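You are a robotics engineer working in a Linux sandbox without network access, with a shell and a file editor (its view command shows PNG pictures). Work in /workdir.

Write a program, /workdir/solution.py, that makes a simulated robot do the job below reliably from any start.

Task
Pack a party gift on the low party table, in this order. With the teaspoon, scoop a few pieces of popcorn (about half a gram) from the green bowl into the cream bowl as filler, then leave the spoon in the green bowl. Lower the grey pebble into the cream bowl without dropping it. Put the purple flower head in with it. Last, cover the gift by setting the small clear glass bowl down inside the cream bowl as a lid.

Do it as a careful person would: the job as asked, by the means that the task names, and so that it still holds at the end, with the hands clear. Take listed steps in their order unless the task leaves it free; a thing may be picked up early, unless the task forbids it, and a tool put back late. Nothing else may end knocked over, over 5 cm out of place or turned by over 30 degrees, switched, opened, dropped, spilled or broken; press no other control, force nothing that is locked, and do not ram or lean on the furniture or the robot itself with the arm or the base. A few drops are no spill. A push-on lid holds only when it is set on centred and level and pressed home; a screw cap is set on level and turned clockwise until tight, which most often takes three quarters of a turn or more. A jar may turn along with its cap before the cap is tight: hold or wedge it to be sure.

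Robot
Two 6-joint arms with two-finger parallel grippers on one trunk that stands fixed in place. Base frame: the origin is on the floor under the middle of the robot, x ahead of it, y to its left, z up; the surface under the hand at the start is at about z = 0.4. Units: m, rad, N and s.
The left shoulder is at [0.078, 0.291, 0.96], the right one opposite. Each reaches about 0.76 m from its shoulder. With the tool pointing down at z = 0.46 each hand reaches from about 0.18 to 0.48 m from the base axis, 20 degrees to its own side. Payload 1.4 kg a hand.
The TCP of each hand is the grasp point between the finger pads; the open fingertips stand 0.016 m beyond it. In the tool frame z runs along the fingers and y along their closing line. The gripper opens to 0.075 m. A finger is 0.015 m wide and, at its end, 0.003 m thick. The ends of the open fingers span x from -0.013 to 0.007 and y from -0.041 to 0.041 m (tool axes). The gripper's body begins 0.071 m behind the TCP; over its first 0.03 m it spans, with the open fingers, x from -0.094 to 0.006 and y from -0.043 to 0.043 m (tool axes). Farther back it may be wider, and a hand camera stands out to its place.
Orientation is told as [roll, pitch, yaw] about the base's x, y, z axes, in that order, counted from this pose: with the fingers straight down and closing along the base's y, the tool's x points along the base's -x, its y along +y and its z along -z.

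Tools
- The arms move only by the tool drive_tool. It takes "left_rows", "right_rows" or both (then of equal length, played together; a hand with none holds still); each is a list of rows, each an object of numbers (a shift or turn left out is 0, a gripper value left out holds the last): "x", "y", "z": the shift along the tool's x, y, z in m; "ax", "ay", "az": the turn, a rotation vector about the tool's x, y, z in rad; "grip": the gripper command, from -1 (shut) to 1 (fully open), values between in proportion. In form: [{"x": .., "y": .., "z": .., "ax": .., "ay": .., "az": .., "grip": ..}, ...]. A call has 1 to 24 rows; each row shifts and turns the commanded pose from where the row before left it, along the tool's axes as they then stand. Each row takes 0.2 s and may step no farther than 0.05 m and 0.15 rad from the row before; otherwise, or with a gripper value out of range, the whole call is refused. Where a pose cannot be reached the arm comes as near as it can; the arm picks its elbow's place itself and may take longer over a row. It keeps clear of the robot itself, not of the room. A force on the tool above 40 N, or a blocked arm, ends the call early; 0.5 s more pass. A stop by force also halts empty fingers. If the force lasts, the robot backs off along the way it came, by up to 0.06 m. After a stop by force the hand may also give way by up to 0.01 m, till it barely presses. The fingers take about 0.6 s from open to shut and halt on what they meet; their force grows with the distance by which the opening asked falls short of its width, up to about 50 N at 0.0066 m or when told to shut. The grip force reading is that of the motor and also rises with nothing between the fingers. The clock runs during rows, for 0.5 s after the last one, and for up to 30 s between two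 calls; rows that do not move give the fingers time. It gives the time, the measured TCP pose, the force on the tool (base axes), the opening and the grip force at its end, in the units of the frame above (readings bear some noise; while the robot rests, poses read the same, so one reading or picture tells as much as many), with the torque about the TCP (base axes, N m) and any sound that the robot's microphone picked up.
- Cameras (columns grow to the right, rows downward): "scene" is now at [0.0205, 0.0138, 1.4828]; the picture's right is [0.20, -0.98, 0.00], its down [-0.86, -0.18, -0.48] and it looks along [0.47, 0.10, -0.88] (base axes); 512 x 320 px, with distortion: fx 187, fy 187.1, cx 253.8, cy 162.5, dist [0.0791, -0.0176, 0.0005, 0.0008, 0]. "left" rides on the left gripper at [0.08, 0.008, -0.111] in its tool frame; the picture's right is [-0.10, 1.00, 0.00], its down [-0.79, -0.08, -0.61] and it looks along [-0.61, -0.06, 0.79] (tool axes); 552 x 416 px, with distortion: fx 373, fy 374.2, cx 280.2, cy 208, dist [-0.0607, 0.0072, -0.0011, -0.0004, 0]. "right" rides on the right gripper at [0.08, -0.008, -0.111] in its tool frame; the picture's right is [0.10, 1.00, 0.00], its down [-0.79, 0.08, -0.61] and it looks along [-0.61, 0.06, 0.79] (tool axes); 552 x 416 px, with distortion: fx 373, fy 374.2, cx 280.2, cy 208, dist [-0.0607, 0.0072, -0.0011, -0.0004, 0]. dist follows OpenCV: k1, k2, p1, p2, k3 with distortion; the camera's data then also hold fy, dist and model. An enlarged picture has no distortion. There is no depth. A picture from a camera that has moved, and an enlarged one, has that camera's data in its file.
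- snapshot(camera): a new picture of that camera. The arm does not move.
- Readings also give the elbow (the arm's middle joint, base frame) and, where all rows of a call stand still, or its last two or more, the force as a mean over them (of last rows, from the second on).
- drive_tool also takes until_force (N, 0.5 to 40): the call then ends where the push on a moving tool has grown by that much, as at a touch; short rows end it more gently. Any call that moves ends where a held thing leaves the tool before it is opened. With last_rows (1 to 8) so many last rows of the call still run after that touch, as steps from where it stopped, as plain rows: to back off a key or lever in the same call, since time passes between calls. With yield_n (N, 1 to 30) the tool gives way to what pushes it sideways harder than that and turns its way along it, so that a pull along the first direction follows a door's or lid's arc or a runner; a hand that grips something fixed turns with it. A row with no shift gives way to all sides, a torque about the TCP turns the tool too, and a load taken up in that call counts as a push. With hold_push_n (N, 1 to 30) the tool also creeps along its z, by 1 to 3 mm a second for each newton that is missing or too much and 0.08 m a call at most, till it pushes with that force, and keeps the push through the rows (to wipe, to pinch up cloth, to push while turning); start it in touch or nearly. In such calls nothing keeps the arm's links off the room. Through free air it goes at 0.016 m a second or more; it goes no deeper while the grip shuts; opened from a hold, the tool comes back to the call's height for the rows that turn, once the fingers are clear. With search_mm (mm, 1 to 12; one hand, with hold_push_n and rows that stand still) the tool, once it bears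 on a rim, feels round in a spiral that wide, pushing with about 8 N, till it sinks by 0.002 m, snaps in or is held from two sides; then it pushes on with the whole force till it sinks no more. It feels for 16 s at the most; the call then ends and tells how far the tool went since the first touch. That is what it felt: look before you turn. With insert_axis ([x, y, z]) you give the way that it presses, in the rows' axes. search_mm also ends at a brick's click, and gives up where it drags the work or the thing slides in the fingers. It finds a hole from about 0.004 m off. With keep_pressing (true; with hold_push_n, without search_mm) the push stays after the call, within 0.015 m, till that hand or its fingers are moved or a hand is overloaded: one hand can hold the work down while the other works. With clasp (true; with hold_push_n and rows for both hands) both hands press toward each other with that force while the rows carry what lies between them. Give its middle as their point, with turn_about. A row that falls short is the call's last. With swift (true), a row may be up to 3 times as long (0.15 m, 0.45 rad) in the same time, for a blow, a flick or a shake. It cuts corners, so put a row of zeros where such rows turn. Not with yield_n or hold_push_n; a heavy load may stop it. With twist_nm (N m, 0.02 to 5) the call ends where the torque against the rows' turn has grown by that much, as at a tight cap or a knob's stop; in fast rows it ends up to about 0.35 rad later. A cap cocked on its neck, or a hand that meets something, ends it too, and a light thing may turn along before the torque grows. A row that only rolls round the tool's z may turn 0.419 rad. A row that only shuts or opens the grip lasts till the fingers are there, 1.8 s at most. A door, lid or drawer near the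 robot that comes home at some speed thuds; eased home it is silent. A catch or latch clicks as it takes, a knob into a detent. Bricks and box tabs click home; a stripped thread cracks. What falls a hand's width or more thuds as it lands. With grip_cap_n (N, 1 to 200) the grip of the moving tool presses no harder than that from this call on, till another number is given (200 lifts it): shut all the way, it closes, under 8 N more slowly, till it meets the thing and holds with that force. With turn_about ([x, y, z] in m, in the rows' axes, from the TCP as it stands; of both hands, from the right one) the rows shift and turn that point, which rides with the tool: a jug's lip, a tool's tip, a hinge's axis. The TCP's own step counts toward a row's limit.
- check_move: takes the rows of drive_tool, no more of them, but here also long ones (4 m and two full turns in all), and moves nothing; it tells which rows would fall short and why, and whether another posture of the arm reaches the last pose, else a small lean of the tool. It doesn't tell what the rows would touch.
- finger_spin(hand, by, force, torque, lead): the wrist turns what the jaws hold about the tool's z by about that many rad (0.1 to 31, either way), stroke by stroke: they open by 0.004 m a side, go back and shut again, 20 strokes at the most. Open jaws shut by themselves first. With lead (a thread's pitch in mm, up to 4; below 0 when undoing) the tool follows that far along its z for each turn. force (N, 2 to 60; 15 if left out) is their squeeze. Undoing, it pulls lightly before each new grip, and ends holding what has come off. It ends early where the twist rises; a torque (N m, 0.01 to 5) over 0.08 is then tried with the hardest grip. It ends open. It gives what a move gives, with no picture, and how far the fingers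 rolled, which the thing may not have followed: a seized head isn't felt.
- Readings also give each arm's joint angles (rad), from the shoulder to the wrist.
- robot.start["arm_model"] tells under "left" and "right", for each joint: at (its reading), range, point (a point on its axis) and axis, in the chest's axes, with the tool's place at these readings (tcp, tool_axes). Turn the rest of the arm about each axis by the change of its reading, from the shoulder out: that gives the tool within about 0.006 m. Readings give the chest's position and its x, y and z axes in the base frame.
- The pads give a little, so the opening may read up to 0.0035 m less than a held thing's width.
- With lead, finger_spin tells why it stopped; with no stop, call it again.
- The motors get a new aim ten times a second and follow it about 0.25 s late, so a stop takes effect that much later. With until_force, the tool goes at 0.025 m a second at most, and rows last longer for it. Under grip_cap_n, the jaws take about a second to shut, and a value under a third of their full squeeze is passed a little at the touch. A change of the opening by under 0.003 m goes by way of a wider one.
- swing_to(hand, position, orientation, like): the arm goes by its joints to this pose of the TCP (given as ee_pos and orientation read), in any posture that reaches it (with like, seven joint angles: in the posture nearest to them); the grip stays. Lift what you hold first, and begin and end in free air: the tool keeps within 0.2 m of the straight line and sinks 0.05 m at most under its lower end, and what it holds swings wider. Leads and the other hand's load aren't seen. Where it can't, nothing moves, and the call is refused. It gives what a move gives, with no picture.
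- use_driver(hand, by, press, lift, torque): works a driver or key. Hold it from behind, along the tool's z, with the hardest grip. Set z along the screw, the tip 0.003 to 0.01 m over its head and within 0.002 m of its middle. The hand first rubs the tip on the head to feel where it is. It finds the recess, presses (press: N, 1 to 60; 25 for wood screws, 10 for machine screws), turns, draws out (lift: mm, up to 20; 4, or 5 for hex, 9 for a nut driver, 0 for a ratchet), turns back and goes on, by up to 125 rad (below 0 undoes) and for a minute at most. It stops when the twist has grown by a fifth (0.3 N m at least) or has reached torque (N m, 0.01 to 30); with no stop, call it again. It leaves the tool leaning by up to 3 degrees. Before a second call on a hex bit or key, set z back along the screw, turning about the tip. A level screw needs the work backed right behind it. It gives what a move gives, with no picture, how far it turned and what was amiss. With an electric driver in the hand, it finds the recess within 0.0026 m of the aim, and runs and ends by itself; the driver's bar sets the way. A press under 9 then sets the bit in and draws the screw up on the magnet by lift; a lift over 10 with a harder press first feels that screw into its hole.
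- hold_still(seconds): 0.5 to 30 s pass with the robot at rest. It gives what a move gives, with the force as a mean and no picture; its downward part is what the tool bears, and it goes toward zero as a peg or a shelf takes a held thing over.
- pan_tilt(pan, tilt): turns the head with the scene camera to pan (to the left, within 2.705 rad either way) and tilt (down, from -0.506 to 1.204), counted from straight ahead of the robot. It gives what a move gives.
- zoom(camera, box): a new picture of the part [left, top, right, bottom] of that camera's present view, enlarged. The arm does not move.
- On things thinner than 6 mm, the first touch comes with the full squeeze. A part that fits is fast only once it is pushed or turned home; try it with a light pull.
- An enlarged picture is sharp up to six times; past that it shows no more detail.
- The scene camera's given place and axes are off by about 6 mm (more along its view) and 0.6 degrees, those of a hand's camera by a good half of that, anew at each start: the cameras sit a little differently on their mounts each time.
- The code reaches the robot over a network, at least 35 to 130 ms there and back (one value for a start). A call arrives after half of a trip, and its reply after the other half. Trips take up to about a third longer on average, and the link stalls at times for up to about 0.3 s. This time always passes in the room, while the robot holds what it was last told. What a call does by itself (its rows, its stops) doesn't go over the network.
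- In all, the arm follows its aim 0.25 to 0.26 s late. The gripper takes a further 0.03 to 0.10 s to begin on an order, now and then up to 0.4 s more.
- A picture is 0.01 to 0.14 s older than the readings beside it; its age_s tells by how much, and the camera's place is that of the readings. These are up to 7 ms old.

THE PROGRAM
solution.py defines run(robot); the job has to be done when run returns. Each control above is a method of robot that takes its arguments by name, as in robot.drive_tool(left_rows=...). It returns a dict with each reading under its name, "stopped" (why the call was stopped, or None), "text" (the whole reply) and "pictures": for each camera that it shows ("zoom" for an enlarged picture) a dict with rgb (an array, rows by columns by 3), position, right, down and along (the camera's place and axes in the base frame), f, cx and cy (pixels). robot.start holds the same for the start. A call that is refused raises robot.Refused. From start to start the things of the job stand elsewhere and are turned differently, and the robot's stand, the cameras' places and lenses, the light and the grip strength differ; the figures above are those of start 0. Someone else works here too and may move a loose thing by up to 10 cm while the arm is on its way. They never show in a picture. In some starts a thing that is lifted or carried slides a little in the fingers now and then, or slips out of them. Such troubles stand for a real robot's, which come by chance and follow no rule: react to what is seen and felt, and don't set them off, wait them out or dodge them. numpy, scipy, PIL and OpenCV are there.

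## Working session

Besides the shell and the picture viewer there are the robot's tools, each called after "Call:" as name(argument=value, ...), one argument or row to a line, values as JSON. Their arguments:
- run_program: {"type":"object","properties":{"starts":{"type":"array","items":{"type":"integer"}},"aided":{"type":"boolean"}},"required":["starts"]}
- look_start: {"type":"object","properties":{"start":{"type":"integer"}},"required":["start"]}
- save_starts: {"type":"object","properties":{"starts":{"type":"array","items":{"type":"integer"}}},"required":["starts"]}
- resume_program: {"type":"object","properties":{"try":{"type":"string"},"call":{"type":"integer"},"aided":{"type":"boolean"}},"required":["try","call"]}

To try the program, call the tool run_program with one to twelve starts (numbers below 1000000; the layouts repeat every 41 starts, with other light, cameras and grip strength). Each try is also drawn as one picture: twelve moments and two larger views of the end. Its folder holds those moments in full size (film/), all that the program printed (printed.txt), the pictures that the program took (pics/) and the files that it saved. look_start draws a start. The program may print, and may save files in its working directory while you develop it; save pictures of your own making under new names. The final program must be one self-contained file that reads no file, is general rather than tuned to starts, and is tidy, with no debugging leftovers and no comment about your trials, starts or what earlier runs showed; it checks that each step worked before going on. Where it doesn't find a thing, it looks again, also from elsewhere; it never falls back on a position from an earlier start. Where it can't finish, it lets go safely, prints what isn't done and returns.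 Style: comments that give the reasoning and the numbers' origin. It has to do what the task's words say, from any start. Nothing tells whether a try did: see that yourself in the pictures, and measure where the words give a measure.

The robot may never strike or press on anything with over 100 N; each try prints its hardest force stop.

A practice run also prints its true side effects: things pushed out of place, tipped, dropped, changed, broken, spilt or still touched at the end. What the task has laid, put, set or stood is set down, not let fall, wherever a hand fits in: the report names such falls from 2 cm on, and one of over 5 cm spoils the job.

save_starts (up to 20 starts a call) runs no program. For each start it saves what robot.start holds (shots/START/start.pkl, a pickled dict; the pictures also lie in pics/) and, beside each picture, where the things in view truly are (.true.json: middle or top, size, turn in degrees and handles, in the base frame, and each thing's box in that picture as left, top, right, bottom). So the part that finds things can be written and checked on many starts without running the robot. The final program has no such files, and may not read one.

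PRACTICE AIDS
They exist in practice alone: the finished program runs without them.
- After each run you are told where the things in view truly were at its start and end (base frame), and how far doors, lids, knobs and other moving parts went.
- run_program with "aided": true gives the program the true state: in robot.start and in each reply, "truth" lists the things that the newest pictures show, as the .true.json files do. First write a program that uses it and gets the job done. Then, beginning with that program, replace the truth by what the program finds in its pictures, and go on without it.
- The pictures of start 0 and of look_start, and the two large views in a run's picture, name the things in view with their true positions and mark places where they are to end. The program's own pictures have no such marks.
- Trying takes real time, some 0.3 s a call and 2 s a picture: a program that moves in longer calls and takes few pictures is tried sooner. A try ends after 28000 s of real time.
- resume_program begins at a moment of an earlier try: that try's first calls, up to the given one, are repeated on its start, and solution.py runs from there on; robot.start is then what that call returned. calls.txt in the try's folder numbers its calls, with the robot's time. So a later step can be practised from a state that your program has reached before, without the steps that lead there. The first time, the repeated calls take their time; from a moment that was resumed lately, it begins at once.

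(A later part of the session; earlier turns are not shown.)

```bash
cd /workdir && cat src/30_vision.py src/32_fingers.py
```

```text
# --------------------------------------------------------------------------- pictures

CAMERA_DOUBT = np.array([20 * MM] * 3 + [4 * DEG] * 3)  # of a thing's pose in a camera's frame


def ramp(value, low, high):
    return np.clip((value - low) / (high - low), 0, 1)


def camera_pose(picture):
    """The stated pose of a picture's camera: x to the right, y down, z along the view."""
    pose = shift(*picture["position"])
    axes = np.transpose([picture["right"], picture["down"], picture["along"]])
    pose[:3, :3] = Rotation.from_matrix(axes).as_matrix()
    return pose


class View:
    """A picture without distortion, with its colours counted from the table paper's.

    Logarithms of colour ratios do not change in a shadow, and taking off the
    paper's own values removes the light's and the camera's cast. That leaves the
    maps blue (blue over red), green (green over both), light (brightness) and
    texture (how much the brightness varies from pixel to pixel).
    """

    def __init__(self, picture, camera, mount, joints, openings, belief, papers):
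        self.camera, self.mount, self.belief = camera, mount, belief
        self.joints, self.openings = dict(joints), dict(openings)
        self.focal, self.centre = picture["f"], np.array([picture["cx"], picture["cy"]])
        self.rgb = picture["rgb"]
        if "dist" in picture:
            ideal = np.array([[self.focal, 0, self.centre[0]], [0, self.focal, self.centre[1]],
                              [0, 0, 1]])
            lens = ideal.copy()
            lens[1, 1] = picture["fy"]
            self.rgb = cv2.undistort(self.rgb, lens, np.array(picture["dist"]), None, ideal)
        self.hidden = self.robot_mask()
        red, green, blue = cv2.split(np.log(cv2.GaussianBlur(np.float32(self.rgb), (0, 0), 0.7) + 4))
        colour = np.dstack([blue - red, green - (red + blue) / 2, green])
        papers.append(self.paper(colour))
        usual = np.median(papers, axis=0)  # stands in where a close view shows no paper
        paper = papers[-1] if abs(papers[-1] - usual)[0] < 0.12 else usual
        self.blue, self.green, self.light = cv2.split(colour - np.float32(paper))
        ripple = self.light - cv2.GaussianBlur(self.light, (0, 0), 1.5)
        self.texture = np.sqrt(cv2.GaussianBlur(ripple**2, (0, 0), 1))

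    def pose(self, state=None):
        pose = self.mount @ nudge(self.belief.entry(self.camera + " camera", state))
        if self.camera in ARMS:
            pose = self.belief.tool(self.camera, self.joints, state) @ pose
        return pose

    def flatten(self, points):
        """Pixels of points given in the camera's frame."""
        return points[..., :2] / np.maximum(points[..., 2:], 0.01) * self.focal + self.centre

    def pixels(self, points):
        return self.flatten(apply(np.linalg.inv(self.pose()), points))

    def on_level(self, pixels, height):
        """Where the rays of these pixels meet the level plane at that height."""
        pose = self.pose()
        rays = np.c_[(pixels - self.centre) / self.focal, np.ones(len(pixels))] @ pose[:3, :3].T
        return place_of(pose) + rays * (height - pose[Z, 3]) / np.minimum(rays[:, Z:], -0.05)

    def sample(self, image, pixels):
        """The image's values there; not a number outside it and where the robot is in the way."""
        return map_coordinates(np.where(self.hidden, np.nan, image),
                               [pixels[..., 1], pixels[..., 0]], order=1, cval=np.nan)

    def robot_mask(self):
        """Pixels that either arm covers, with a margin for what is not known of its place."""
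        mask = np.zeros(self.rgb.shape[:2], np.uint8)
        to_camera = np.linalg.inv(self.pose())
        for side in ARMS:
            true_joints = self.joints[side] + self.belief.joint_error(side)
            *bends, tool = self.belief.chains[side].links(true_joints)
            parts = [apply(tool, part) for part in hand_parts(side, self.openings[side])]
            if side == self.camera:
                parts = parts[:3]
            else:
                cube = box(*[[-35, 35]] * 3)  # the links are about 7 cm thick
                ends = [place_of(bend) + cube for bend in bends] + [parts[3]]
                parts += [np.r_[a, b] for a, b in zip(ends, ends[1:])]
            for part in parts:
                part = apply(to_camera, part)
                if part[:, Z].min() > 0.02:
                    cv2.fillConvexPoly(mask, cv2.convexHull(np.int32(self.flatten(part))), 1)
        return cv2.dilate(mask, np.ones((11, 11), np.uint8)) > 0

    def paper(self, colour):
        """The commonest colour of the table within the arms' reach, away from the bowls."""
        xs, ys = grid(np.arange(0.34, 0.64, 0.004), np.arange(-0.34, 0.38, 0.004))
        points = np.c_[xs, ys, np.full(len(xs), TABLE)]
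        for name in ("green bowl", "cream bowl"):
            if name in self.belief.anchor:
                points = points[apart(points, place_of(self.belief.thing(name, self.joints))) > 0.1]
        pixels = self.pixels(points)
        values = np.transpose([self.sample(channel, pixels) for channel in cv2.split(colour)])
        values = values[np.isfinite(values[:, 0])]
        if len(values) < 100:
            values = colour[~self.hidden]
        scale = np.array([0.04, 0.02, 0.25])  # how much the paper itself varies
        values = values[::max(len(values) // 600, 1)]
        alike = np.linalg.norm((values[:, None] - values) / scale, axis=-1) < 1
        return values[alike[alike.sum(1).argmax()]].mean(0)


class Look:
    """What a thing looks like, and how to find it in a view.

    Finding has two stages: a template of its outline is laid over the view as
    seen on a level plane, and from the best place the outline is drawn onto the
    picture's edges.
    """

    cell = 2 * MM  # of the level map
    band = 10 * MM  # width of the surround that has to look different
    border = 1.0  # how far in from the outline the thing has its look
    yaws = np.zeros(1)
    least_score = 0.3
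    least_share = 0.75  # of the outline in view that has to lie on edges
    least_step = 0.3
    roughness = 0.3 * MM  # how far the true outline may lie from the model's
    convex = True

    def __init__(self, points, height):
        self.points, self.height = points, height

    def likeness(self, view):
        """How much each pixel looks like the thing, from 0 to 1."""
        raise NotImplementedError

    def contrast(self, view):
        """A map that steps down at the thing's outline."""
        return self.likeness(view)

    def contour(self, flat):
        """Indices of the model's points that go round its outline, given their 2D places."""
        return cv2.convexHull(np.float32(flat), returnPoints=False)[:, 0] if self.convex \
            else np.arange(len(flat))

    def template(self, yaw, sight):
        """Weights for the level map: positive on the thing, negative around it."""
        points = apply(turn(Z, yaw), self.points)
        flat = points[:, :2] - sight[:2] / sight[Z] * (points[:, Z:] - self.height)
        half = int((abs(flat).max() + self.band) / self.cell) + 2
        inside = np.zeros((2 * half + 1,) * 2, np.uint8)
        corners = np.int32(16 * (flat[self.contour(flat), ::-1] / self.cell + half))
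        cv2.fillPoly(inside, [corners], 1, shift=4)
        away = cv2.distanceTransform(1 - inside, cv2.DIST_L2, 3) * self.cell
        inside = inside * (cv2.distanceTransform(inside, cv2.DIST_L2, 3) * self.cell < self.border)
        around = (away > self.cell) & (away <= self.cell + self.band)
        return np.float32(inside / inside.sum() - around / around.sum())

    def scores(self, view, pixels, sight):
        """For each of the yaws, how well the thing fits at each place of the level map."""
        seen = np.float32(np.nan_to_num(view.sample(self.likeness(view), pixels) - 0.5))
        for yaw in self.yaws:
            yield cv2.filter2D(seen, -1, self.template(yaw, sight))

    def spot(self, view, middle, reach):
        """The best place within reach of middle for the thing to stand at, on middle's level.

        Gives its pose and a score, which is 1 for a perfect match in full view.
        """
        steps = np.arange(-reach - 0.08, reach + 0.08, self.cell)
        xs, ys = np.meshgrid(middle[X] + steps, middle[Y] + steps, indexing="ij")
        points = np.dstack([xs, ys, np.full(xs.shape, middle[Z] + self.height)])
        sight = middle - place_of(view.pose())
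        within, best = apart(points, middle) <= reach, (-1, None)
        for yaw, scores in zip(self.yaws, self.scores(view, view.pixels(points), sight)):
            scores = np.where(within, scores, -1)
            k = np.unravel_index(scores.argmax(), scores.shape)
            if scores[k] > best[0]:
                best = scores[k], shift(xs[k], ys[k], middle[Z]) @ turn(Z, yaw)
        return best[1], float(best[0])

    def outline(self, view, pose, count=140):
        """Points evenly round the outline of the thing at pose (camera frame), with normals."""
        flat = view.flatten(apply(pose, self.points))
        order = self.contour(flat)
        order = np.r_[order, order[0]]
        sides = np.diff(flat[order], axis=0)
        way = np.r_[0, np.cumsum(np.linalg.norm(sides, axis=1) + 1e-9)]
        at = (np.arange(count) + 0.5) * way[-1] / count
        points = np.transpose([np.interp(at, way, column) for column in self.points[order].T])
        sides = sides[np.searchsorted(way, at) - 1]
        outward = np.sign(cv2.contourArea(np.float32(flat[order]), True))
        return points, outward * sides[:, ::-1] * [1, -1] / np.linalg.norm(sides, axis=1)[:, None]

    def clean(self, view, rays):
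        """Whether the picture is as it should be around an edge at each step of these rays."""
        return True

    def edges(self, view, contrast, pixels, normals, reach):
        """The strongest step within reach (pixels) along each normal: its offset, or nan."""
        steps = np.arange(-reach, reach + 0.1, 0.5)

        def rays(offset):
            return pixels[:, None] + (steps + offset)[:, None] * normals[:, None]

        drop = sum(view.sample(contrast, rays(-d)) - view.sample(contrast, rays(d))
                   for d in (0.7, 1.7)) / 2
        shown = np.isfinite(drop[:, len(steps) // 2])
        drop = np.nan_to_num(drop) * self.clean(view, rays) * (1 - 0.3 * (steps / reach) ** 2)
        top = drop.max(1, keepdims=True)
        peak = np.maximum(drop - 0.6 * top, 0) * (abs(steps - steps[drop.argmax(1), None]) < 2.2)
        offsets = peak @ steps / (peak.sum(1) + 1e-9)
        return np.where(shown & (top[:, 0] > self.least_step), offsets, np.nan), shown

    def trace(self, view, pose, spread):
        """Draw the outline onto the edges, from about this pose. Gives a Sighting or None."""
        start = np.linalg.inv(view.pose()) @ pose
        scale = view.focal / max(start[Z, 3], 0.05)  # pixels per metre
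        contrast, six = self.contrast(view), np.zeros(6)
        for reach in np.maximum(self.band * scale * np.array([1, 0.7, 0.5, 0.3, 0.2]), 2.5):
            points, normals = self.outline(view, start @ nudge(six))
            pixels = view.flatten(apply(start @ nudge(six), points))
            offsets, shown = self.edges(view, contrast, pixels, normals, reach)
            hit = np.isfinite(offsets)
            if hit.sum() < 15:
                return None
            sighting = Sighting(view, points[hit], normals[hit],
                                pixels[hit] + offsets[hit, None] * normals[hit])
            noise = max(np.hypot(0.5, self.roughness * scale), reach / 6)
            six = sighting.fit(start, six, spread, noise, alike=5)
        good = abs(sighting.errors(start @ nudge(six))) < 2.5 * noise
        sighting = Sighting(view, sighting.points[good], sighting.normals[good],
                            sighting.pixels[good])
        sighting.pose = pose @ nudge(six)
        sighting.noise = noise * np.sqrt(max(good.sum() / 15, 1))  # worth 15 separate points
        sighting.shown, sighting.share = shown.mean(), good.sum() / shown.sum()
        return sighting

    def find(self, view, middle, reach, last=None):
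        """A Sighting of the thing within reach of middle, or None. last is its pose so far."""
        pose, score = self.spot(view, middle, reach)
        if score < self.least_score:
            return None
        starts = [pose]
        if last is not None and apart(place_of(pose), place_of(last)) < 30 * MM:
            starts.append(last)
        sightings = [self.trace(view, start, CAMERA_DOUBT) for start in starts]
        sighting = max(filter(None, sightings), key=lambda s: s.share, default=None)
        if sighting is None or sighting.share < self.least_share:
            return None
        sighting.score = score
        return sighting


class Sighting:
    """Points of a thing's model, and the edges in a view that they belong on."""

    def __init__(self, view, points, normals, pixels):
        self.view, self.points, self.normals, self.pixels = view, points, normals, pixels
        self.pose = None  # of the thing, as this view alone has it
        self.noise = 1.0  # of each point, in pixels
        self.shown = 1.0  # share of the outline that is in view
        self.share = 1.0  # share of that which lies on edges
        self.score = 0.0  # of the template

    def errors(self, pose):
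        """Distances (pixels) from the edges, with the thing at pose in the camera's frame."""
        return np.sum((self.view.flatten(apply(pose, self.points)) - self.pixels) * self.normals, 1)

    def fit(self, start, six, spread, noise, alike=1):
        """Improve the offset six from the pose start, giving little weight to stray points.

        alike is the number of neighbouring points that err together.
        """
        for _ in range(3):
            errors, slope = jacobian(lambda s: self.errors(start @ nudge(s)), six, range(6))
            weighed = slope.T / (noise**2 + errors**2) / alike
            six = six - np.linalg.solve(weighed @ slope + np.diag(spread**-2.0),
                                        weighed @ errors + six / spread**2)
        return six


def fingertip(view, guess):
    """The pixel of the fingertip near guess, or None where it does not stand out."""
    left, top = np.int32(guess) - 35
    light, blue = (m[top:top + 80, left:left + 70] for m in (view.light, view.blue))
    finger = (light < -0.3) & (blue > 0.1)  # dark grey: bluer than paper, floor and shadows
    _, labels = cv2.connectedComponents(np.uint8(finger))
    rows, columns = np.nonzero(finger & (labels == np.bincount(labels[-1], finger[-1]).argmax()))
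    # Seen from the camera, the last 20 rows of a finger cover about 300 pixels.
    if len(rows) == 0 or rows.min() == 0 or not 220 < np.sum(rows < rows.min() + 20) < 380:
        return None
    end = rows < rows.min() + 6
    return np.array([left + columns[end].mean(), top + rows[end].mean()])
```

```bash
cd /workdir && cat src/35_looks.py src/40_motion.py
```

```text
class BowlLook(Look):
    """Both snack bowls are bluer than the paper, the cream by 0.2 and the green by 0.55.

    Their glazed outsides mirror the paper, so it is the bright rim that is traced.
    """

    cell = 3 * MM
    border = 25 * MM  # the middle may be filled
    least_step = 0.08

    def __init__(self, green):
        super().__init__(np.concatenate([ring(r, z, 90) for r, z in BOWL_LIP]), BOWL_RIM)
        self.is_green = green

    def likeness(self, view):
        if self.is_green:
            return ramp(view.blue, 0.2, 0.35) * ramp(view.green, 0.04, 0.09)
        return (ramp(view.blue, 0.05, 0.12) * ramp(view.blue, 0.45, 0.35)
                * ramp(abs(view.green), 0.08, 0.05) * ramp(view.light, -0.3, -0.1))

    def contrast(self, view):
        return view.blue + np.maximum(view.light, -0.6) / 2

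    def clean(self, view, rays):
        inside = rays(-2.5)
        return (view.sample(view.blue, inside) > 0.07) & (view.sample(view.light, inside) > -0.3)


class GlassLook(Look):
    """Of the clear bowl only the scalloped rim shows well, as a ring of dark dashes."""

    border = 6 * MM
    band = 6 * MM
    least_share = 0.55
    least_step = 0.1
    roughness = 0.7 * MM

    def __init__(self):
        super().__init__(ring(GLASS_WALL[-1, 0], GLASS_WALL[-1, 1], 90), GLASS_RIM)

    def likeness(self, view):
        return ramp(view.texture, 0.015, 0.05)

    def contrast(self, view):
        return -np.maximum(view.light, -0.5)


class PebbleLook(Look):
    """The pebble is told by the daisy painted on its top: a yellow dot amid five teal ones.

    Its grey outline is lost among the glass's reflections. One teal dot is small,
    so the four large ones give the way that the pebble points.
    """

    def __init__(self):
        super().__init__(DAISY, DAISY[0, Z])

    @staticmethod
    def dots(view, mask):
        """The pixels of the green enough patches in mask, largest first."""
        mask = np.uint8(mask & (view.green > 0.1) & ~view.hidden)
        _, _, stats, centres = cv2.connectedComponentsWithStats(mask, connectivity=4)
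        return centres[1:][np.argsort(-stats[1:, cv2.CC_STAT_AREA])]

    def find(self, view, middle, reach, last=None):
        yellow, teal = self.dots(view, view.blue < -0.15), self.dots(view, view.blue > 0.45)
        centres = view.on_level(yellow, middle[Z] + DAISY[0, Z])
        for pixel, centre in zip(yellow, centres):
            spokes = view.on_level(teal, middle[Z] + DAISY[1:, Z].mean()) - centre
            near = np.flatnonzero(np.linalg.norm(spokes, axis=1) < 15 * MM)[:4]
            if len(near) < 4 or apart(centre, middle) > reach:
                continue
            yaw = bearing(spokes[near].sum(0))
            near = near[np.argsort(wrap(bearing(spokes[near]) - yaw))]
            sighting = Sighting(view, np.repeat(DAISY, 2, 0), np.tile(np.eye(2), (5, 1)),
                                np.repeat(np.r_[[pixel], teal[near]], 2, 0))
            pose = shift(*centre[:2], middle[Z]) @ turn(Z, yaw)
            start = np.linalg.inv(view.pose()) @ pose
            scale = view.focal / start[Z, 3]
            six = sighting.fit(start, np.zeros(6), ANYHOW, scale * 0.5 * MM)
            if abs(sighting.errors(start @ nudge(six))).max() < scale * 1.5 * MM:
                sighting.pose = pose @ turn(Z, six[5])
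                sighting.noise, sighting.score = scale * 1.2 * MM, 1.0
                return sighting
        return None


class FlowerLook(Look):
    """Purple: far bluer than the paper and short of green."""

    band = 8 * MM
    roughness = 0.8 * MM

    def __init__(self):
        super().__init__(ring(PETAL_TIPS[0], PETAL_TIPS[1]), PETAL_TIPS[1])

    def likeness(self, view):
        return ramp(view.blue, 0.25, 0.5) * ramp(view.green, -0.08, -0.2)

    def contrast(self, view):
        """The purple patches with the notches between their petals filled."""
        purple = cv2.morphologyEx(np.uint8(self.likeness(view) > 0.5), cv2.MORPH_OPEN, None)
        for patch in cv2.findContours(purple, cv2.RETR_EXTERNAL, cv2.CHAIN_APPROX_SIMPLE)[0]:
            cv2.fillConvexPoly(purple, cv2.convexHull(patch), 1)
        return np.float32(purple)


class SpoonLook(Look):
    """Polished steel mirrors the grey room: bluer than the paper, and lighter or darker."""

    band = 6 * MM
    yaws = np.arange(0, 360, 4) * DEG
    least_share = 0.6
    least_step = 0.08
    roughness = 0.5 * MM
    convex = False

    def __init__(self):
        super().__init__(np.r_[SPOON_LINE, SPOON_LINE[::-1] * [1, -1, 1]], 7 * MM)

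    def likeness(self, view):
        """All that is not paper, so that the table's patterned edge has no free surround."""
        unlike = np.hypot(view.blue, self.relief(view) / 2)
        return np.maximum(ramp(unlike, 0.08, 0.2), ramp(view.light, -0.4, -0.6))

    def contrast(self, view):
        relief = self.relief(view)  # down to -0.3 it may be the spoon's shadow
        return np.minimum(view.blue + np.maximum(np.maximum(relief, -relief - 0.3), 0) / 2, 0.35)

    @staticmethod
    def relief(view):
        """Brightness counted from that of the paper nearby."""
        around = cv2.medianBlur(np.uint8(255 * ramp(view.light, -1, 1)), 51) / 127.5 - 1
        return view.light - np.clip(around, -0.4, 0.3)


LOOKS = {"green bowl": BowlLook(green=True), "cream bowl": BowlLook(green=False),
         "glass bowl": GlassLook(), "pebble": PebbleLook(), "flower": FlowerLook(),
         "spoon": SpoonLook()}


# --------------------------------------------------------------------------- moving

# How far friction leaves each joint behind its command (rad), from the readings of slow moves.
LAG = np.array([0.003, 0.012, 0.004, 0.004, 0.004, 0.004])
WIDEST = 75 * MM
SAFE = TABLE + 0.1  # at this height the fingers and what they hold pass over the bowls


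class Halted(Trouble):
    """The robot ended a move early: it met something, or what it held has left the fingers."""


class Hand:
    """Moves one arm so that its tool truly gets to a pose.

    Two errors are made up for. The belief tells what the readings get wrong.
    Friction acts like play: a joint stops LAG short of its command, so every
    command leads by that much in the way that the joint is turning.
    """

    def __init__(self, world, side):
        self.world, self.side, self.chain = world, side, world.chains[side]
        self.aim = self.command = self.joints
        self.way = self.run = np.zeros(6)  # each joint's last direction, and how far it went so

    @property
    def joints(self):
        return self.world.joints[self.side]

    @property
    def opening(self):
        return self.world.openings[self.side]

    @property
    def force(self):
        return np.array(self.world.reading[self.side + "_ft_force"])

    def pose(self):
        return self.world.belief.tool(self.side, self.world.joints)

    def posture(self, pose):
        """The readings at which the tool has this pose."""
        return self.chain.inverse(pose) - self.world.belief.joint_error(self.side)

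    def reserve(self, pose):
        """How far (rad) the posture for a pose is from the nearest limit; below 0 if beyond."""
        posture = self.posture(pose)
        low, high = self.chain.low + LAG, self.chain.high - LAG
        # The elbow keeps away from being straight, and the wrist from folding the
        # camera against the forearm.
        low = np.maximum(low, [-np.inf, 0, 0.42, -1.0, -np.inf, -np.inf])
        return np.nan_to_num(np.minimum(posture - low, high - posture).min(-1), nan=-1)

    def play(self, postures, touching=False, **options):
        """Go through postures, one each 0.2 s. In touch, the unmade part of a move is kept."""
        if not np.all(np.isfinite(postures)):
            raise Trouble("a pose is out of reach")
        rows = []
        for posture in np.clip(postures, self.chain.low + LAG, self.chain.high - LAG):
            change = posture - self.aim
            moves = abs(change) > 0.001  # the readings' last digit
            way = np.where(moves, np.sign(change), self.way)
            self.run = self.run * (way == self.way) + abs(change) * moves
            self.aim, self.way = np.where(moves, posture, self.aim), way
            command = np.where(moves, posture + way * LAG, self.command)
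            before, after = self.chain.forward(np.array([self.command, command]))
            for pose in between(before, after, 0.049, 0.148):  # the limits of a row
                step = map(float, six_of(np.linalg.inv(before) @ pose))
                rows.append(dict(zip(("x", "y", "z", "ax", "ay", "az"), step)))
                before = pose
            self.command = command
        for first in range(0, len(rows), 24):
            stopped = self.drive(rows[first:first + 24], **options)
            if stopped:
                self.aim = self.command = self.joints
                self.run = np.zeros(6)
                raise Halted(f"the {self.side} arm was stopped: {stopped}")
        if not touching:
            # A joint that followed is at the edge of its play, whatever the sums say.
            followed = self.run - (self.aim - self.joints) * self.way > 0.0015
            lead = np.where(followed, self.way * LAG, np.clip(self.command - self.joints, -LAG, LAG))
            self.aim, self.command, self.run = self.joints, self.joints + lead, np.zeros(6)

    def drive(self, rows, **options):
        return self.world.call("drive_tool", **{self.side + "_rows": rows}, **options)["stopped"]

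    def follow(self, poses, step=25 * MM, swing=6 * DEG, touching=False):
        """Go along straight lines through these poses, at most step and swing in 0.2 s."""
        way = [self.aimed_pose()]
        for pose in poses:
            way.extend(between(way[-1], pose, step, swing))
        self.play(self.posture(np.array(way[1:])), touching)

    def move(self, pose, **pace):
        self.follow([pose], **pace)

    def settle(self, pose, within=1.8 * MM):
        """Take out what a move has left over, slowly; a turn counts at 10 cm from the tool."""
        for _ in range(3):
            error = six_of(np.linalg.inv(self.pose()) @ pose)
            if np.linalg.norm(error * [1, 1, 1, 0.1, 0.1, 0.1]) < within:
                return
            self.move(pose, step=1.5 * MM)

    def travel(self, pose, over=SAFE, step=35 * MM, swing=8 * DEG):
        """Rise to the height over, swing across by the joints, and come down to pose.

        Between two postures that the arm can take it can take all, which does not hold
        for a straight line near the edge of its reach.
        """
        here = self.pose()
        ends = [shift(z=max(over - end[Z, 3], 0)) @ end for end in (here, pose)]
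        corners = self.posture(np.array([here, *ends, pose]))
        postures = []
        for a, b in zip(corners, corners[1:]):
            if np.all(np.isfinite(b - a)) and abs(b - a).max() < 0.002:
                continue
            fine = np.linspace(a, b, 201)
            poses = self.chain.forward(fine)
            length = np.linalg.norm(np.diff(place_of(poses), axis=0), axis=1).sum()
            count = np.nan_to_num(max(length / step, np.linalg.norm(b - a) / swing / 1.3))
            postures.extend(np.linspace(a, b, int(count) + 2)[1:])
        self.play(np.array(postures or [corners[-1]]))

    def aimed_pose(self):
        """Where the tool would be if nothing were in its way."""
        return self.chain.forward(self.aim + self.world.belief.joint_error(self.side))

    def feel_down(self, farthest, step=2 * MM):
        """Sink in small steps until something bears the hand; tells whether it did.

        Friction hides a light touch from the force reading, but it shows in how far
        the tool stays behind its aim: up to 2 mm in free air, and 3 mm at about 6 N.
        """
        start = self.pose()
        for depth in np.arange(step, farthest + step, step):
            self.move(shift(z=-depth) @ start, touching=True)
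            if self.pose()[Z, 3] - self.aimed_pose()[Z, 3] > 2.7 * MM:
                return True
        return False

    def rise(self, height, step=15 * MM):
        self.move(shift(z=height) @ self.pose(), step=step)

    def grip(self, opening, force=200):
        """Open or shut the fingers to this width, pressing with that force at most."""
        grip = float(np.clip(2 * opening / WIDEST - 1, -1, 1))
        self.drive([{"grip": grip}], grip_cap_n=force)
        return self.opening
```

```bash
cd /workdir && cat src/50_world.py src/60_planning.py src/65_search.py
```

```text
# --------------------------------------------------------------------------- the world


class World:
    """The robot, its two hands, and what is known of the things on the table."""

    def __init__(self, robot):
        self.robot = robot
        self.chains = {side: Chain(robot.start, side) for side in ARMS}
        self.belief = Belief(self.chains)
        self.joints = None
        self.read(robot.start)
        self.hands = {side: Hand(self, side) for side in ARMS}
        self.lenses = dict(robot.start["pictures"])
        self.mounts = {side: np.linalg.inv(self.chains[side].forward(self.joints[side]))
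                       @ camera_pose(self.lenses[side]) for side in ARMS}
        self.papers = {camera: [] for camera in self.lenses}
        self.table_view = self.table_corners = None

    def read(self, reading):
        joints = {side: np.array(reading[side + "_joint angles"])[JOINTS] for side in ARMS}
        for side in ARMS if self.joints else ():
            self.belief.travel(side, np.linalg.norm(joints[side] - self.joints[side]))
        self.reading, self.joints = reading, joints
        self.openings = {side: reading[side + "_grip_width"] for side in ARMS}

    def call(self, control, **arguments):
        reply = getattr(self.robot, control)(**arguments)
        if "left_joint angles" in reply:
            self.read(reply)
        return reply

    def where(self, name):
        return self.belief.thing(name, self.joints)

    def place(self, name):
        return place_of(self.where(name))

    def turn_head(self, pan, tilt):
        self.call("pan_tilt", pan=pan, tilt=tilt)
        picture = self.call("snapshot", camera="scene")["pictures"]["scene"]
        self.mounts["scene"] = camera_pose(picture)

    def view(self, camera, point=None, size=None):
        """A new view; with point, enlarged to show about size (m) from top to bottom there."""
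        if point is None:
            picture = self.call("snapshot", camera=camera)["pictures"][camera]
        else:
            lens, pose = self.lenses[camera], self.mounts[camera]
            if camera in ARMS:
                pose = self.hands[camera].pose() @ pose
            point = apply(np.linalg.inv(pose), np.array([point]))[0]
            ray = point[:2] / point[Z]
            ray = ray * np.polyval([lens["dist"][1], lens["dist"][0], 1], ray @ ray)
            whole = np.array(lens["rgb"].shape[1::-1])
            half = whole / 2 * np.clip(size * lens["f"] / point[Z] / whole[1], 1 / 6, 1)
            middle = np.clip(ray * lens["f"] + [lens["cx"], lens["cy"]], half, whole - half)
            frame = [float(edge) for edge in (*middle - half, *middle + half)]
            picture = self.call("zoom", camera=camera, box=frame)["pictures"]["zoom"]
        return View(picture, camera, self.mounts[camera], self.joints, self.openings, self.belief,
                    self.papers[camera])

    def learn(self, name, sighting):
        """Take a sighting into the belief, unless it does not fit what is known."""
        view, belief = sighting.view, self.belief

        def misfit(state):
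            pose = np.linalg.inv(view.pose(state)) @ belief.thing(name, view.joints, state)
            return sighting.errors(pose) / sighting.noise

        arms = [side for side in ARMS if side in (view.camera, belief.holder[name])]
        entries = [name, view.camera + " camera"] + arms + [side + " give" for side in arms]
        return belief.update(misfit, entries, limit=50)

    def ground(self, name, point):
        """The point under this one that the thing would rest on: a bowl's floor, or the table."""
        for bowl in VESSELS if name in ("pebble", "flower") else ():
            if bowl in self.belief.anchor and apart(point, self.place(bowl)) < 50 * MM:
                return np.r_[point[:2], self.place(bowl)[Z] + BOWL_FLOOR]
        return np.r_[point[:2], TABLE]

    def settle(self, name, pose):
        """The thing has been moved or let go: it rests at about this pose."""
        foot = self.ground(name, place_of(pose))
        self.belief.put(name, shift(*foot) @ turn(Z, bearing(pose[:3, X])),
                        ON_TABLE if foot[Z] == TABLE else IN_BOWL)

    def accept(self, name, sighting):
        """Learn from a sighting; if it does not fit, the thing has been moved."""
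        if name in self.belief.anchor and not self.belief.holder[name] and self.learn(name, sighting):
            return True
        self.settle(name, sighting.pose)
        return self.learn(name, sighting)

    def see(self, view, name, reach=0.13):
        """Find a thing near where it was; tells whether.

        The reach covers the 10 cm by which someone else may have moved it.
        """
        middle = self.ground(name, self.place(name))
        sighting = LOOKS[name].find(view, middle, reach, self.where(name))
        return sighting is not None and self.accept(name, sighting)

    def find_table(self, view):
        """The table's top is the convex hull of the largest patch of plain paper."""
        paper = (abs(view.blue) < 0.08) & (abs(view.green) < 0.04) & (abs(view.light) < 0.35)
        paper = cv2.morphologyEx(np.uint8(paper & ~view.hidden), cv2.MORPH_OPEN, np.ones((5, 5)))
        patches = cv2.findContours(paper, cv2.RETR_EXTERNAL, cv2.CHAIN_APPROX_SIMPLE)[0]
        self.table_view = view
        self.table_corners = cv2.convexHull(max(patches, key=cv2.contourArea))[:, 0]

    def inland(self, points):
        """How far inside the paper's edge these points lie."""
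        corners = self.table_view.on_level(self.table_corners, TABLE)[:, :2]
        sides = ConvexHull(corners).equations
        return -(points[..., :2] @ sides[:, :2].T + sides[:, 2]).max(-1)

    def find_fingers(self, views):
        """The fingertips' places in a hand's pictures tell how its camera sits on it."""
        view = views[0]
        half = view.openings[view.camera] / 2
        for sign in (-1, 1):
            tip = (FINGERTIP + [0, half, 0]) * [1, sign, 1]

            def pixel(state, tip=tip):
                mount = view.mount @ nudge(self.belief.entry(view.camera + " camera", state))
                return view.flatten(apply(np.linalg.inv(mount), tip[None]))[0]

            found = [fingertip(v, pixel(None)) for v in views]
            found = [p for p in found if p is not None]
            if found:
                seen = np.median(found, axis=0)
                self.belief.update(lambda state: pixel(state) - seen, [view.camera + " camera"], 20)

    def room(self, points, ignore=()):
        """The least distance of each set of points from the bowls."""
        room = np.ones(points.shape[:-2])
        for name, vessel in VESSELS.items():
            if name in self.belief.anchor and not self.belief.holder[name] and name not in ignore:
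                room = np.minimum(room, vessel.distance(points, self.place(name)).min(-1))
        return room


# --------------------------------------------------------------------------- choosing poses

CLUTTER = 12 * MM  # what the hand's body keeps above the table: brushes lie there, 6 mm high


def outward(hand, point):
    """The direction from the hand's shoulder to a point."""
    return bearing(np.asarray(point) - hand.chain.base)


def fingertips(pose, opening):
    """The corners of both fingers' ends."""
    corners = box([-7, 6], [0, 3], [16]) + [0, opening / 2, 0]
    return apply(pose, np.r_[corners, corners * [1, -1, 1]])


def lowered(pose, opening, height):
    """The pose moved up or down until the fingers' lowest corner is at that height."""
    return shift(z=height - fingertips(pose, opening)[..., Z].min(-1)) @ pose


def choose(hand, ways, cost, opening, load=None, ignore=(), least_room=1 * MM):
    """The index of the best of these ways, each a row of poses, or None if none will do.

    A way has to be within reach, and to keep the hand and its load (points in the tool
    frame) off the bowls. Costs count like radians of unwanted turn; joints within 0.08
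    rad of a limit add to them, and so does room of less than 10 mm.
    """
    reserve = hand.reserve(ways).min(-1)
    cost = np.where(reserve > 0, cost + 5 * np.maximum(0.08 - reserve, 0), np.inf)
    points = hand_skin(hand.side, opening)
    body = points[:, Z] < -60 * MM
    order, best = np.argsort(cost), (np.inf, None)
    for first in range(0, min(len(order), 1500), 10):
        batch = order[first:first + 10]
        if cost[batch[0]] >= best[0]:
            break
        placed = apply(ways[batch], points)
        room = np.minimum(hand.world.room(placed, ignore),
                          placed[..., body, Z].min(-1) - TABLE - CLUTTER)
        if load is not None:
            room = np.minimum(room, hand.world.room(apply(ways[batch], load), ignore))
        room = room.min(-1)
        total = np.where(room > least_room, cost[batch] + 60 * np.maximum(0.01 - room, 0), np.inf)
        if total.min() < best[0]:
            best = total.min(), batch[total.argmin()]
    return best[1]


def vantage(hand, point, distance, aside=0.0, least_lean=0.0):
    """A pose from which the camera looks down on point, at about that distance.

    The point is put a quarter of the way up the picture, where no finger hides it.
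    """
    azimuth, lean, far = grid(np.arange(-30, 31, 10) * DEG, np.arange(least_lean, 0.9, 5 * DEG),
                              distance * np.array([1, 1.15, 1.3, 1.5]))
    poses = aimed(outward(hand, point) + aside + azimuth, lean)
    sight = place_of(poses @ hand.world.mounts[hand.side] @ shift(0, -0.27 * far, far))
    poses = shift(*(point - sight).T) @ poses
    cost = lean + 3 * far + 0.3 * abs(azimuth) + 100 * np.maximum(SAFE - poses[:, Z, 3], 0)
    best = choose(hand, poses[:, None], cost, WIDEST)
    if best is None:
        raise Trouble("there is no pose to look from")
    return poses[best]


# --------------------------------------------------------------------------- looking for things

BOWLS = ("green bowl", "cream bowl")


def park(hand):
    """Up and out to the side, where the arm hides nothing from the head."""
    sign = 1 if hand.side == "left" else -1
    hand.travel(shift(0.33, sign * 0.46, 0.70) @ aimed(sign * 0.5, 0.0), over=0.6)


def survey(world, names):
    """Look for things all over the table with the head, in three enlarged views.

    Gives the names of those that were not found.
    """
    middles = [np.array([0.47, y, TABLE]) for y in (-0.26, 0, 0.26)]
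    views = [world.view("scene", middle, 0.42) for middle in middles]
    missing = []
    for name in names:
        found = [LOOKS[name].find(view, middle, 0.24) for view, middle in zip(views, middles)]
        best = max(filter(None, found), key=lambda s: s.score * s.share * s.shown, default=None)
        if best is None or not world.accept(name, best):
            missing.append(name)
    return missing


def glance(hand, *names):
    """One picture from the hand: tells whether all the named things were found in it.

    The two large bowls are taken in whenever they show, since they tie the views together.
    """
    world = hand.world
    view = world.view(hand.side)
    for bowl in BOWLS:
        if bowl not in names:
            world.see(view, bowl, reach=30 * MM)
    return all([world.see(view, name) for name in names])


def calibrate(hand, bowl):
    """Three views of a bowl from different sides show how the arm's readings err."""
    world, views = hand.world, []
    inward = 1 if hand.side == "right" else -1
    for distance, aside, lean in ((0.33, 0, 0), (0.28, 0.5, 0), (0.25, -0.3, 25 * DEG)):
        hand.travel(vantage(hand, world.place(bowl) + [0, 0, 0.05], distance, inward * aside, lean))
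        views.append(world.view(hand.side))
        for name in BOWLS:
            world.see(views[-1], name)
    world.find_fingers(views)


def inspect(hand, name, *also):
    """Find a thing from close by. If it does not show, look from elsewhere, then with the head."""
    world = hand.world
    for aside in (0, 0.6, -0.6, 0, 0.3, -0.3):
        before = world.place(name)
        hand.travel(vantage(hand, before + [0, 0, LOOKS[name].height], 0.23, aside))
        if glance(hand, *also, name):
            if apart(world.place(name), before) < 40 * MM:  # else it was at the picture's edge
                return
        elif aside:
            park(hand)
            survey(world, [*also, name])
    raise Trouble(f"the {name} is not to be found")
```

```bash
cd /workdir && cat src/70_spoon.py dev/exp5.py dev/debug.py dev/build.sh dev/load.py dev/sheet.py
```

```text
# --------------------------------------------------------------------------- the spoon

SPOON_SKIN = spoon_skin()
SPOON_TIP = SPOON_LINE[0] * [1, 0, 1]
HOLD_AT = -15 * MM  # 85 mm from the tip: the fingers stay above the rim, the handle is 6 mm wide
PINCH = 30 * MM  # the opening with which the fingers go down on either side of the handle

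# The scoop, by the tip's place from the bowl's foot (ahead, up; mm) and the dip in degrees. The
# tip dives into the heap, runs 4 mm over the floor and climbs the far wall, which keeps the
# pieces on the spoon while it levels. Each dip is the least at which the handle clears the rim.
SCOOP = np.array([(-8, 75, 48), (-8, 28, 48), (-6, 9, 48), (10, 8, 44), (26, 9, 38), (38, 14, 32),
                  (47, 23, 25), (54, 35, 18), (59, 48, 12), (61, 62, 6), (55, 78, -2), (40, 88, -7)])
SCOOP = SCOOP * [MM, MM, DEG]


def pinches(along, lean, spin=0.0, tilt=0.0):
    """Tool poses in the spoon's frame that close across its handle, the fingertips on the table."""
    axes = turn(X, tilt) @ aimed(0.0, lean, spin)
    height = np.interp(along, SPOON_LINE[::-1, X], SPOON_LINE[::-1, Z])
    pose = lowered(axes, PINCH, 0)
    # Along the fingers' middle, find the point at the handle's height, and put that on the handle.
    middle = place_of(pose) + pose[..., :3, Z] * ((height - pose[..., Z, 3]) / pose[..., Z, Z])[..., None]
    return shift(along - middle[..., X], -middle[..., Y]) @ pose


def scoop_ways(hand, held):
    """Tool poses along the scoop for the ways in which it could be made, and their costs."""
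    bowl = hand.world.place("green bowl")
    heading, roll, aside = (a[:, None] for a in grid(
        np.arange(-120, 121, 10) * DEG, np.arange(-24, 25, 12) * DEG, MM * np.array([-10, 0, 10])))
    ahead, up, dip = SCOOP.T
    spoon = (shift(*bowl) @ turn(Z, outward(hand, bowl) + heading) @ shift(ahead, aside, up)
             @ turn(Y, dip) @ turn(X, roll * np.maximum(dip, 0) / dip[0]) @ shift(*-SPOON_TIP))
    cost = 0.1 * abs(heading - 0.8) + abs(roll) + 15 * abs(aside)
    return spoon @ np.linalg.inv(held), cost[:, 0]


def pour_ways(hand, held):
    """Tool poses from a level spoon over the cream bowl to one tipped by 60 degrees or more.

    Its bowl is 6 mm deep and 28 mm wide, so the steepest slope in it is about 46 degrees.
    """
    bowl = hand.world.place("cream bowl")
    heading, swing, dip, roll, short, height = grid(
        np.arange(-60, 121, 20) * DEG, np.array([-45, 0, 45]) * DEG, np.arange(0, 61, 15) * DEG,
        np.arange(-75, 76, 15) * DEG, MM * np.array([0, 20]), MM * np.array([40, 55, 70, 85]))
    steep = np.cos(dip) * np.cos(roll) < np.cos(59 * DEG)
    heading, swing, dip, roll, short, height = (
        a[steep, None] for a in (heading, swing, dip, roll, short, height))
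    part = np.linspace(0, 1, 5)
    spoon = (shift(*bowl) @ turn(Z, outward(hand, bowl)) @ shift(-short, 0, 85 * MM * (1 - part) + height * part)
             @ turn(Z, heading + swing * part) @ turn(Y, SCOOP[-1, 2] * (1 - part) + dip * part)
             @ turn(X, roll * part) @ shift(*-SPOON_CUP))
    cost = 12 * height + 8 * short + 0.2 * abs(swing) + 0.1 * abs(heading - 0.5)
    return spoon @ np.linalg.inv(held), cost[:, 0]


def come_down(hand, name, pose, opening):
    """Hover over a pose, check that the thing is still there, and touch the table with the fingers.

    pose is in the thing's frame. Tells whether the thing had stayed where it was.
    """
    world = hand.world
    before = world.place(name)
    hand.grip(opening)
    hand.travel(shift(z=50 * MM) @ world.where(name) @ pose)
    if not glance(hand, name) or apart(world.place(name), before) > 12 * MM:
        return False
    goal = world.where(name) @ pose
    hand.move(shift(z=18 * MM) @ goal, step=10 * MM)
    hand.settle(shift(z=18 * MM) @ goal)
    hand.move(shift(z=6 * MM) @ goal, step=4 * MM)
    if not hand.feel_down(24 * MM):
        raise Trouble("the fingers did not find the table")
    say('TOUCH', (fingertips(hand.pose(), opening)[:, Z].min() - TABLE) * 1e3)
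    return True


def pinch_spoon(hand, pose):
    """Grip the handle; the spoon is then known in the tool's frame. Tells whether it is held."""
    world = hand.world
    if not come_down(hand, "spoon", pose, PINCH):
        return False
    if not 1.5 * MM < hand.grip(0) < 10 * MM:
        hand.grip(PINCH)
        hand.rise(50 * MM)
        return False
    # The fingers centre and align the handle; only the place along it has to be taken from sight.
    along = (np.linalg.inv(world.where("spoon")) @ hand.pose())[X, 3] - pose[X, 3]
    world.belief.put("spoon", np.linalg.inv(shift(along) @ pose), IN_HAND, hand.side)
    return True


IN_HAND = np.array([2 * MM, 0.5 * MM, 1.5 * MM, 4 * DEG, 2 * DEG, 1 * DEG])


def held_pose(hand, name):
    return np.linalg.inv(hand.pose()) @ hand.world.where(name)


def tr(w, name='teaspoon'):
    t = [t for t in w.truth if t['name'] == name]
    if t: say('TRUTH', {k: v for k, v in t[0].items() if k in ('centre', 'yaw', 'tilt', 'foot_top_z')}, 'believed', apply(w.where('spoon'), np.array([[0, 0, .007]]))[0] * 1e3, 'yaw %.0f tilt %.0f' % (bearing(w.where('spoon')[:3, 0]) / DEG, np.arccos(w.where('spoon')[2, 2]) / DEG), 'green', w.place('green bowl') * 1e3, true_poses(w.truth).get('green bowl', np.eye(4))[:3, 3] * 1e3)
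def run(robot):
    w = World(robot); h = w.hands['right']; L = w.hands['left']
    for s in w.hands.values(): park(s)
    w.turn_head(0.0, 1.15); w.tag = 'survey'; w.find_table(w.view('scene', [.5, 0, TABLE], .7)); say(survey(w, THINGS))
    w.tag = 'cal'; calibrate(L, 'cream bowl'); park(L); calibrate(h, 'green bowl'); w.tag = 'spoon'
    lean = np.arange(20, 41, 5) * DEG; G = pinches(np.full(5, HOLD_AT), lean)
    for k in range(3):
        inspect(h, 'spoon'); P = w.where('spoon') @ G
        b = choose(h, np.stack([P, shift(z=.05) @ P], 1), abs(lean - 30 * DEG), PINCH); say('lean', lean[b] / DEG)
        if pinch_spoon(h, G[b]): break
    w.tag = 'held'; w.view('right'); h.rise(.03, .005); h.rise(.06); w.view('right'); tr(w)
    held = held_pose(h, 'spoon'); load = apply(held, SPOON_SKIN[SPOON_SKIN[:, 0] < .02])
    for k in range(4):
        ways, cost = scoop_ways(h, held); b = choose(h, ways, cost, .004, load); say('scoop', b, cost[b])
        h.travel(ways[b, 0]); w.tag = 'over green'; say(glance(h, 'green bowl')); tr(w)
        ways, cost = scoop_ways(h, held); W = ways[b]
        h.settle(W[0]); h.move(W[1], step=.01); h.settle(W[1])
        if k == 0:
            for P in W[2:]:
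                h.move(P, step=.004, swing=2.5 * DEG, touching=True); w.tag = 'scooping'; w.view('scene', w.place('green bowl') + [0, 0, .04], .2); tr(w)
        else: h.follow(W[2:], step=.004, swing=2.5 * DEG, touching=True)
        cup = apply(w.where('spoon'), SPOON_CUP[None])[0]
        w.tag = 'load'; w.view('scene', cup, .15); w.view('right'); tr(w)
        ways, cost = pour_ways(h, held); b = choose(h, ways, cost, .004, apply(held, SPOON_SKIN)); say('pour', b, cost[b]); W = ways[b]
        if k == 3:
            W = shift(*(w.place('green bowl') - w.place('cream bowl')) * [1, 1, 0] + [0, -.15, 0]) @ W; say(h.reserve(W))
        h.move(W[0], step=.012, swing=3 * DEG); w.tag = 'over cream'; say(glance(h, 'cream bowl')); w.view('scene', apply(w.where('spoon'), SPOON_CUP[None])[0], .15)
        h.follow(W[1:], step=.008, swing=5 * DEG); w.tag = 'poured'; w.view('scene', w.place('cream bowl') + [0, 0, .04], .2); tr(w)
        h.follow(W[-2::-1]); h.travel(vantage(h, w.place('cream bowl'), .25)); w.tag = 'count'; w.view('right'); w.view('right', w.place('cream bowl') + [0, 0, .01], .11); w.view('scene', w.place('cream bowl') + [0, 0, .01], .15)
# ---- practice only: logging
import pickle, time, traceback
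np.set_printoptions(precision=1, suppress=True, linewidth=200)
_LOG = open('log.txt', 'w'); _REC = []; _DRV = []; _W = [None]
def say(*a):
    print('%6.1f' % (_W[0].reading['time_s'] if _W[0] else 0), *a, file=_LOG, flush=True)
def true_poses(truth):
    out={}; B=[t for t in truth if t['name']=='snack bowl']
    names={'teaspoon':'spoon','painted pebble':'pebble','fresh flower head':'flower','glass rinse bowl':'glass bowl'}
    for t in truth:
        n=names.get(t['name'])
        if t['name']=='snack bowl' and len(B)==2: n='green bowl' if t['centre'][1]==min(b['centre'][1] for b in B) else 'cream bowl'
        if n: out[n]=shift(t['centre'][0],t['centre'][1],t['foot_top_z'][0])@turn(Z,t['yaw']*DEG)
    return out
_init = World.__init__
def _i(self, robot):
    _init(self, robot); _W[0] = self; self.truth = robot.start.get('truth'); self.tag = ''; self.npic = 0
World.__init__ = _i
_call = World.call
def _c(self, control, **a):
    r = _call(self, control, **a); b = self.belief
    if control == 'drive_tool': _DRV.append((a, self.joints, {k: v for k, v in r.items() if k.endswith(('_pos', 'orientation', 'force', 'time_s', 'stopped', 'width'))}))
    if r.get('pictures'):
        self.truth = r.get('truth'); self.npic += 1
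        _REC.append(dict(cam=a['camera'], pic=list(r['pictures'].values())[0], joints=self.joints, openings=self.openings, truth=self.truth, tag=self.tag, t=self.reading['time_s'],
                         mean=b.mean.copy(), cov=b.cov.astype('f4'), anchor=dict(b.anchor), holder=dict(b.holder), mounts=dict(self.mounts)))
        say('PIC', len(_REC) - 1, a['camera'], self.tag)
    odd = [k for k in r if ' ' in k and not k.endswith(('joint angles', 'mean force')) and k not in ('chest position', 'chest axes', 'head pan, tilt') and 'joints allow' not in k and 'it has an f' not in k]
    if odd or r.get('stopped'): say('ODD', control, r.get('stopped'), {k: r[k] for k in odd})
    return r
World.call = _c
_play = Hand.play
def _p(self, postures, touching=False, **o):
    try: _play(self, postures, touching, **o)
    finally:
        want = self.chain.forward(np.array(postures[-1])); got = self.chain.forward(self.joints)
        say(self.side[0], 'T' if touching else ' ', 'n%d' % len(postures), 'at', place_of(self.pose()) * 1e3, 'err', (place_of(got) - place_of(want)) * 1e3, 'dq', np.round((self.joints - postures[-1]) * 1e3).astype(int), 'F', self.force, 'w %.1f' % (self.opening * 1e3))
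Hand.play = _p
_grip = Hand.grip
def _g(self, opening, force=200):
    w = _grip(self, opening, force); say(self.side[0], 'grip %.0f cap %s -> %.1f' % (opening * 1e3, force, w * 1e3), self.world.reading[self.side + '_gripper_force']); return w
Hand.grip = _g
_learn = World.learn
def _l(self, name, s):
    v = s.view; before = np.linalg.inv(v.pose()) @ self.belief.thing(name, v.joints)
    ok = _learn(self, name, s); after = np.linalg.inv(v.pose()) @ self.belief.thing(name, v.joints); d = six_of(np.linalg.inv(before) @ after)
    say('  learn', name, 'ok' if ok else 'REJ', 'shown %.2f share %.2f' % (s.shown, s.share), 'd', d[:3] * 1e3, d[3:] / DEG, '->', self.place(name) * 1e3, '%.0f' % (bearing(self.where(name)[:3, 0]) / DEG))
    return ok
World.learn = _l
_run = run
def run(robot):
    try: _run(robot)
    except Exception:
        say(traceback.format_exc()); print(traceback.format_exc()[-600:])
    finally: pickle.dump((robot.start, _REC), open('log.pkl', 'wb')); pickle.dump(_DRV, open('drv.pkl', 'wb'))
#!/bin/bash
# build.sh [experiment.py] : joins the parts with the practice logging
cd /workdir; cat src/[0-9]*.py $1 dev/debug.py > solution.py; python3 -m py_compile solution.py && wc -l solution.py
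import glob,pickle,sys,os,json,time
sys.path.insert(0,'/workdir/dev')
for _f in sorted(glob.glob('/workdir/src/[0-9]*.py')): exec(compile(open(_f).read(),_f,'exec'))
from mont import mont
np.set_printoptions(precision=2,suppress=True,linewidth=190)
def true_poses(truth):
    out={}; B=sorted([t for t in truth if t['name']=='snack bowl'],key=lambda t:t['centre'][1])
    names={'teaspoon':'spoon','painted pebble':'pebble','fresh flower head':'flower','glass rinse bowl':'glass bowl'}
    for t in truth:
        n=names.get(t['name'])
        if t['name']=='snack bowl' and len(B)==2: n='green bowl' if t is B[0] else 'cream bowl'
        if n: out[n]=shift(t['centre'][0],t['centre'][1],t['foot_top_z'][0])@turn(Z,t['yaw']*DEG)
    return out
def draw(view,sights=(),extra=()):
    im=view.rgb[...,::-1].copy(); im[view.hidden]=im[view.hidden]//2+np.uint8([60,0,0])
    for s in sights:
        for p in s.pixels: cv2.circle(im,(int(p[0]*4+2),int(p[1]*4+2)),4,(0,0,255),-1,shift=2)
    for P in extra:
        for p in P: cv2.circle(im,(int(p[0]*4+2),int(p[1]*4+2)),3,(0,255,0),-1,shift=2)
    return im
_C={};_P={}
def load(run):
    f=run if '/' in run else glob.glob(f'/workdir/runs/*{run}')[-1]
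    if f not in _C:
        _C.clear(); st,R=pickle.load(open(f+'/log.pkl','rb')); _C[f]=(st,R,{s:Chain(st,s) for s in ARMS})
    return _C[f]
def view_of(run,i):
    st,R,ch=load(run); r=R[i]; b=Belief(ch); b.mean=r['mean'].copy(); b.cov=np.float64(r['cov']); b.anchor=dict(r['anchor']); b.holder=dict(r['holder'])
    v=View(r['pic'],r['cam'],r['mounts'][r['cam']],r['joints'],r['openings'],b,list(r.get('papers',_P.setdefault((run,r['cam']),[]))) if 'papers' in r else _P.setdefault((run,r['cam']),[])); v.rec=r; return v
def grey(m,lo,hi): return cv2.cvtColor(np.uint8(255*ramp(np.nan_to_num(m),lo,hi)),cv2.COLOR_GRAY2BGR)
def crop(im,c,h,out=300):
    M=np.float32([[out/2/h,0,out/2-c[0]*out/2/h],[0,out/2/h,out/2-c[1]*out/2/h]]); return cv2.warpAffine(im,M,(out,out),flags=cv2.INTER_LINEAR)
# sheet.py run tagregex cols scale [cam]
exec(open('/workdir/dev/load.py').read())
import re
ims=[];lab=[]
for run in sys.argv[1].split(','):
    st,R,ch=load(run)
    for i,r in enumerate(R):
        if re.fullmatch(sys.argv[2],r['tag']) and (len(sys.argv)<6 or r['cam'] in sys.argv[5]): ims.append(r['pic']['rgb'][...,::-1].copy()); lab.append(f"{run.split('start')[1]}:{i} {r['tag']}")
mont(ims[:48],'/tmp/m.png',int(sys.argv[3]),float(sys.argv[4]),lab)
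```

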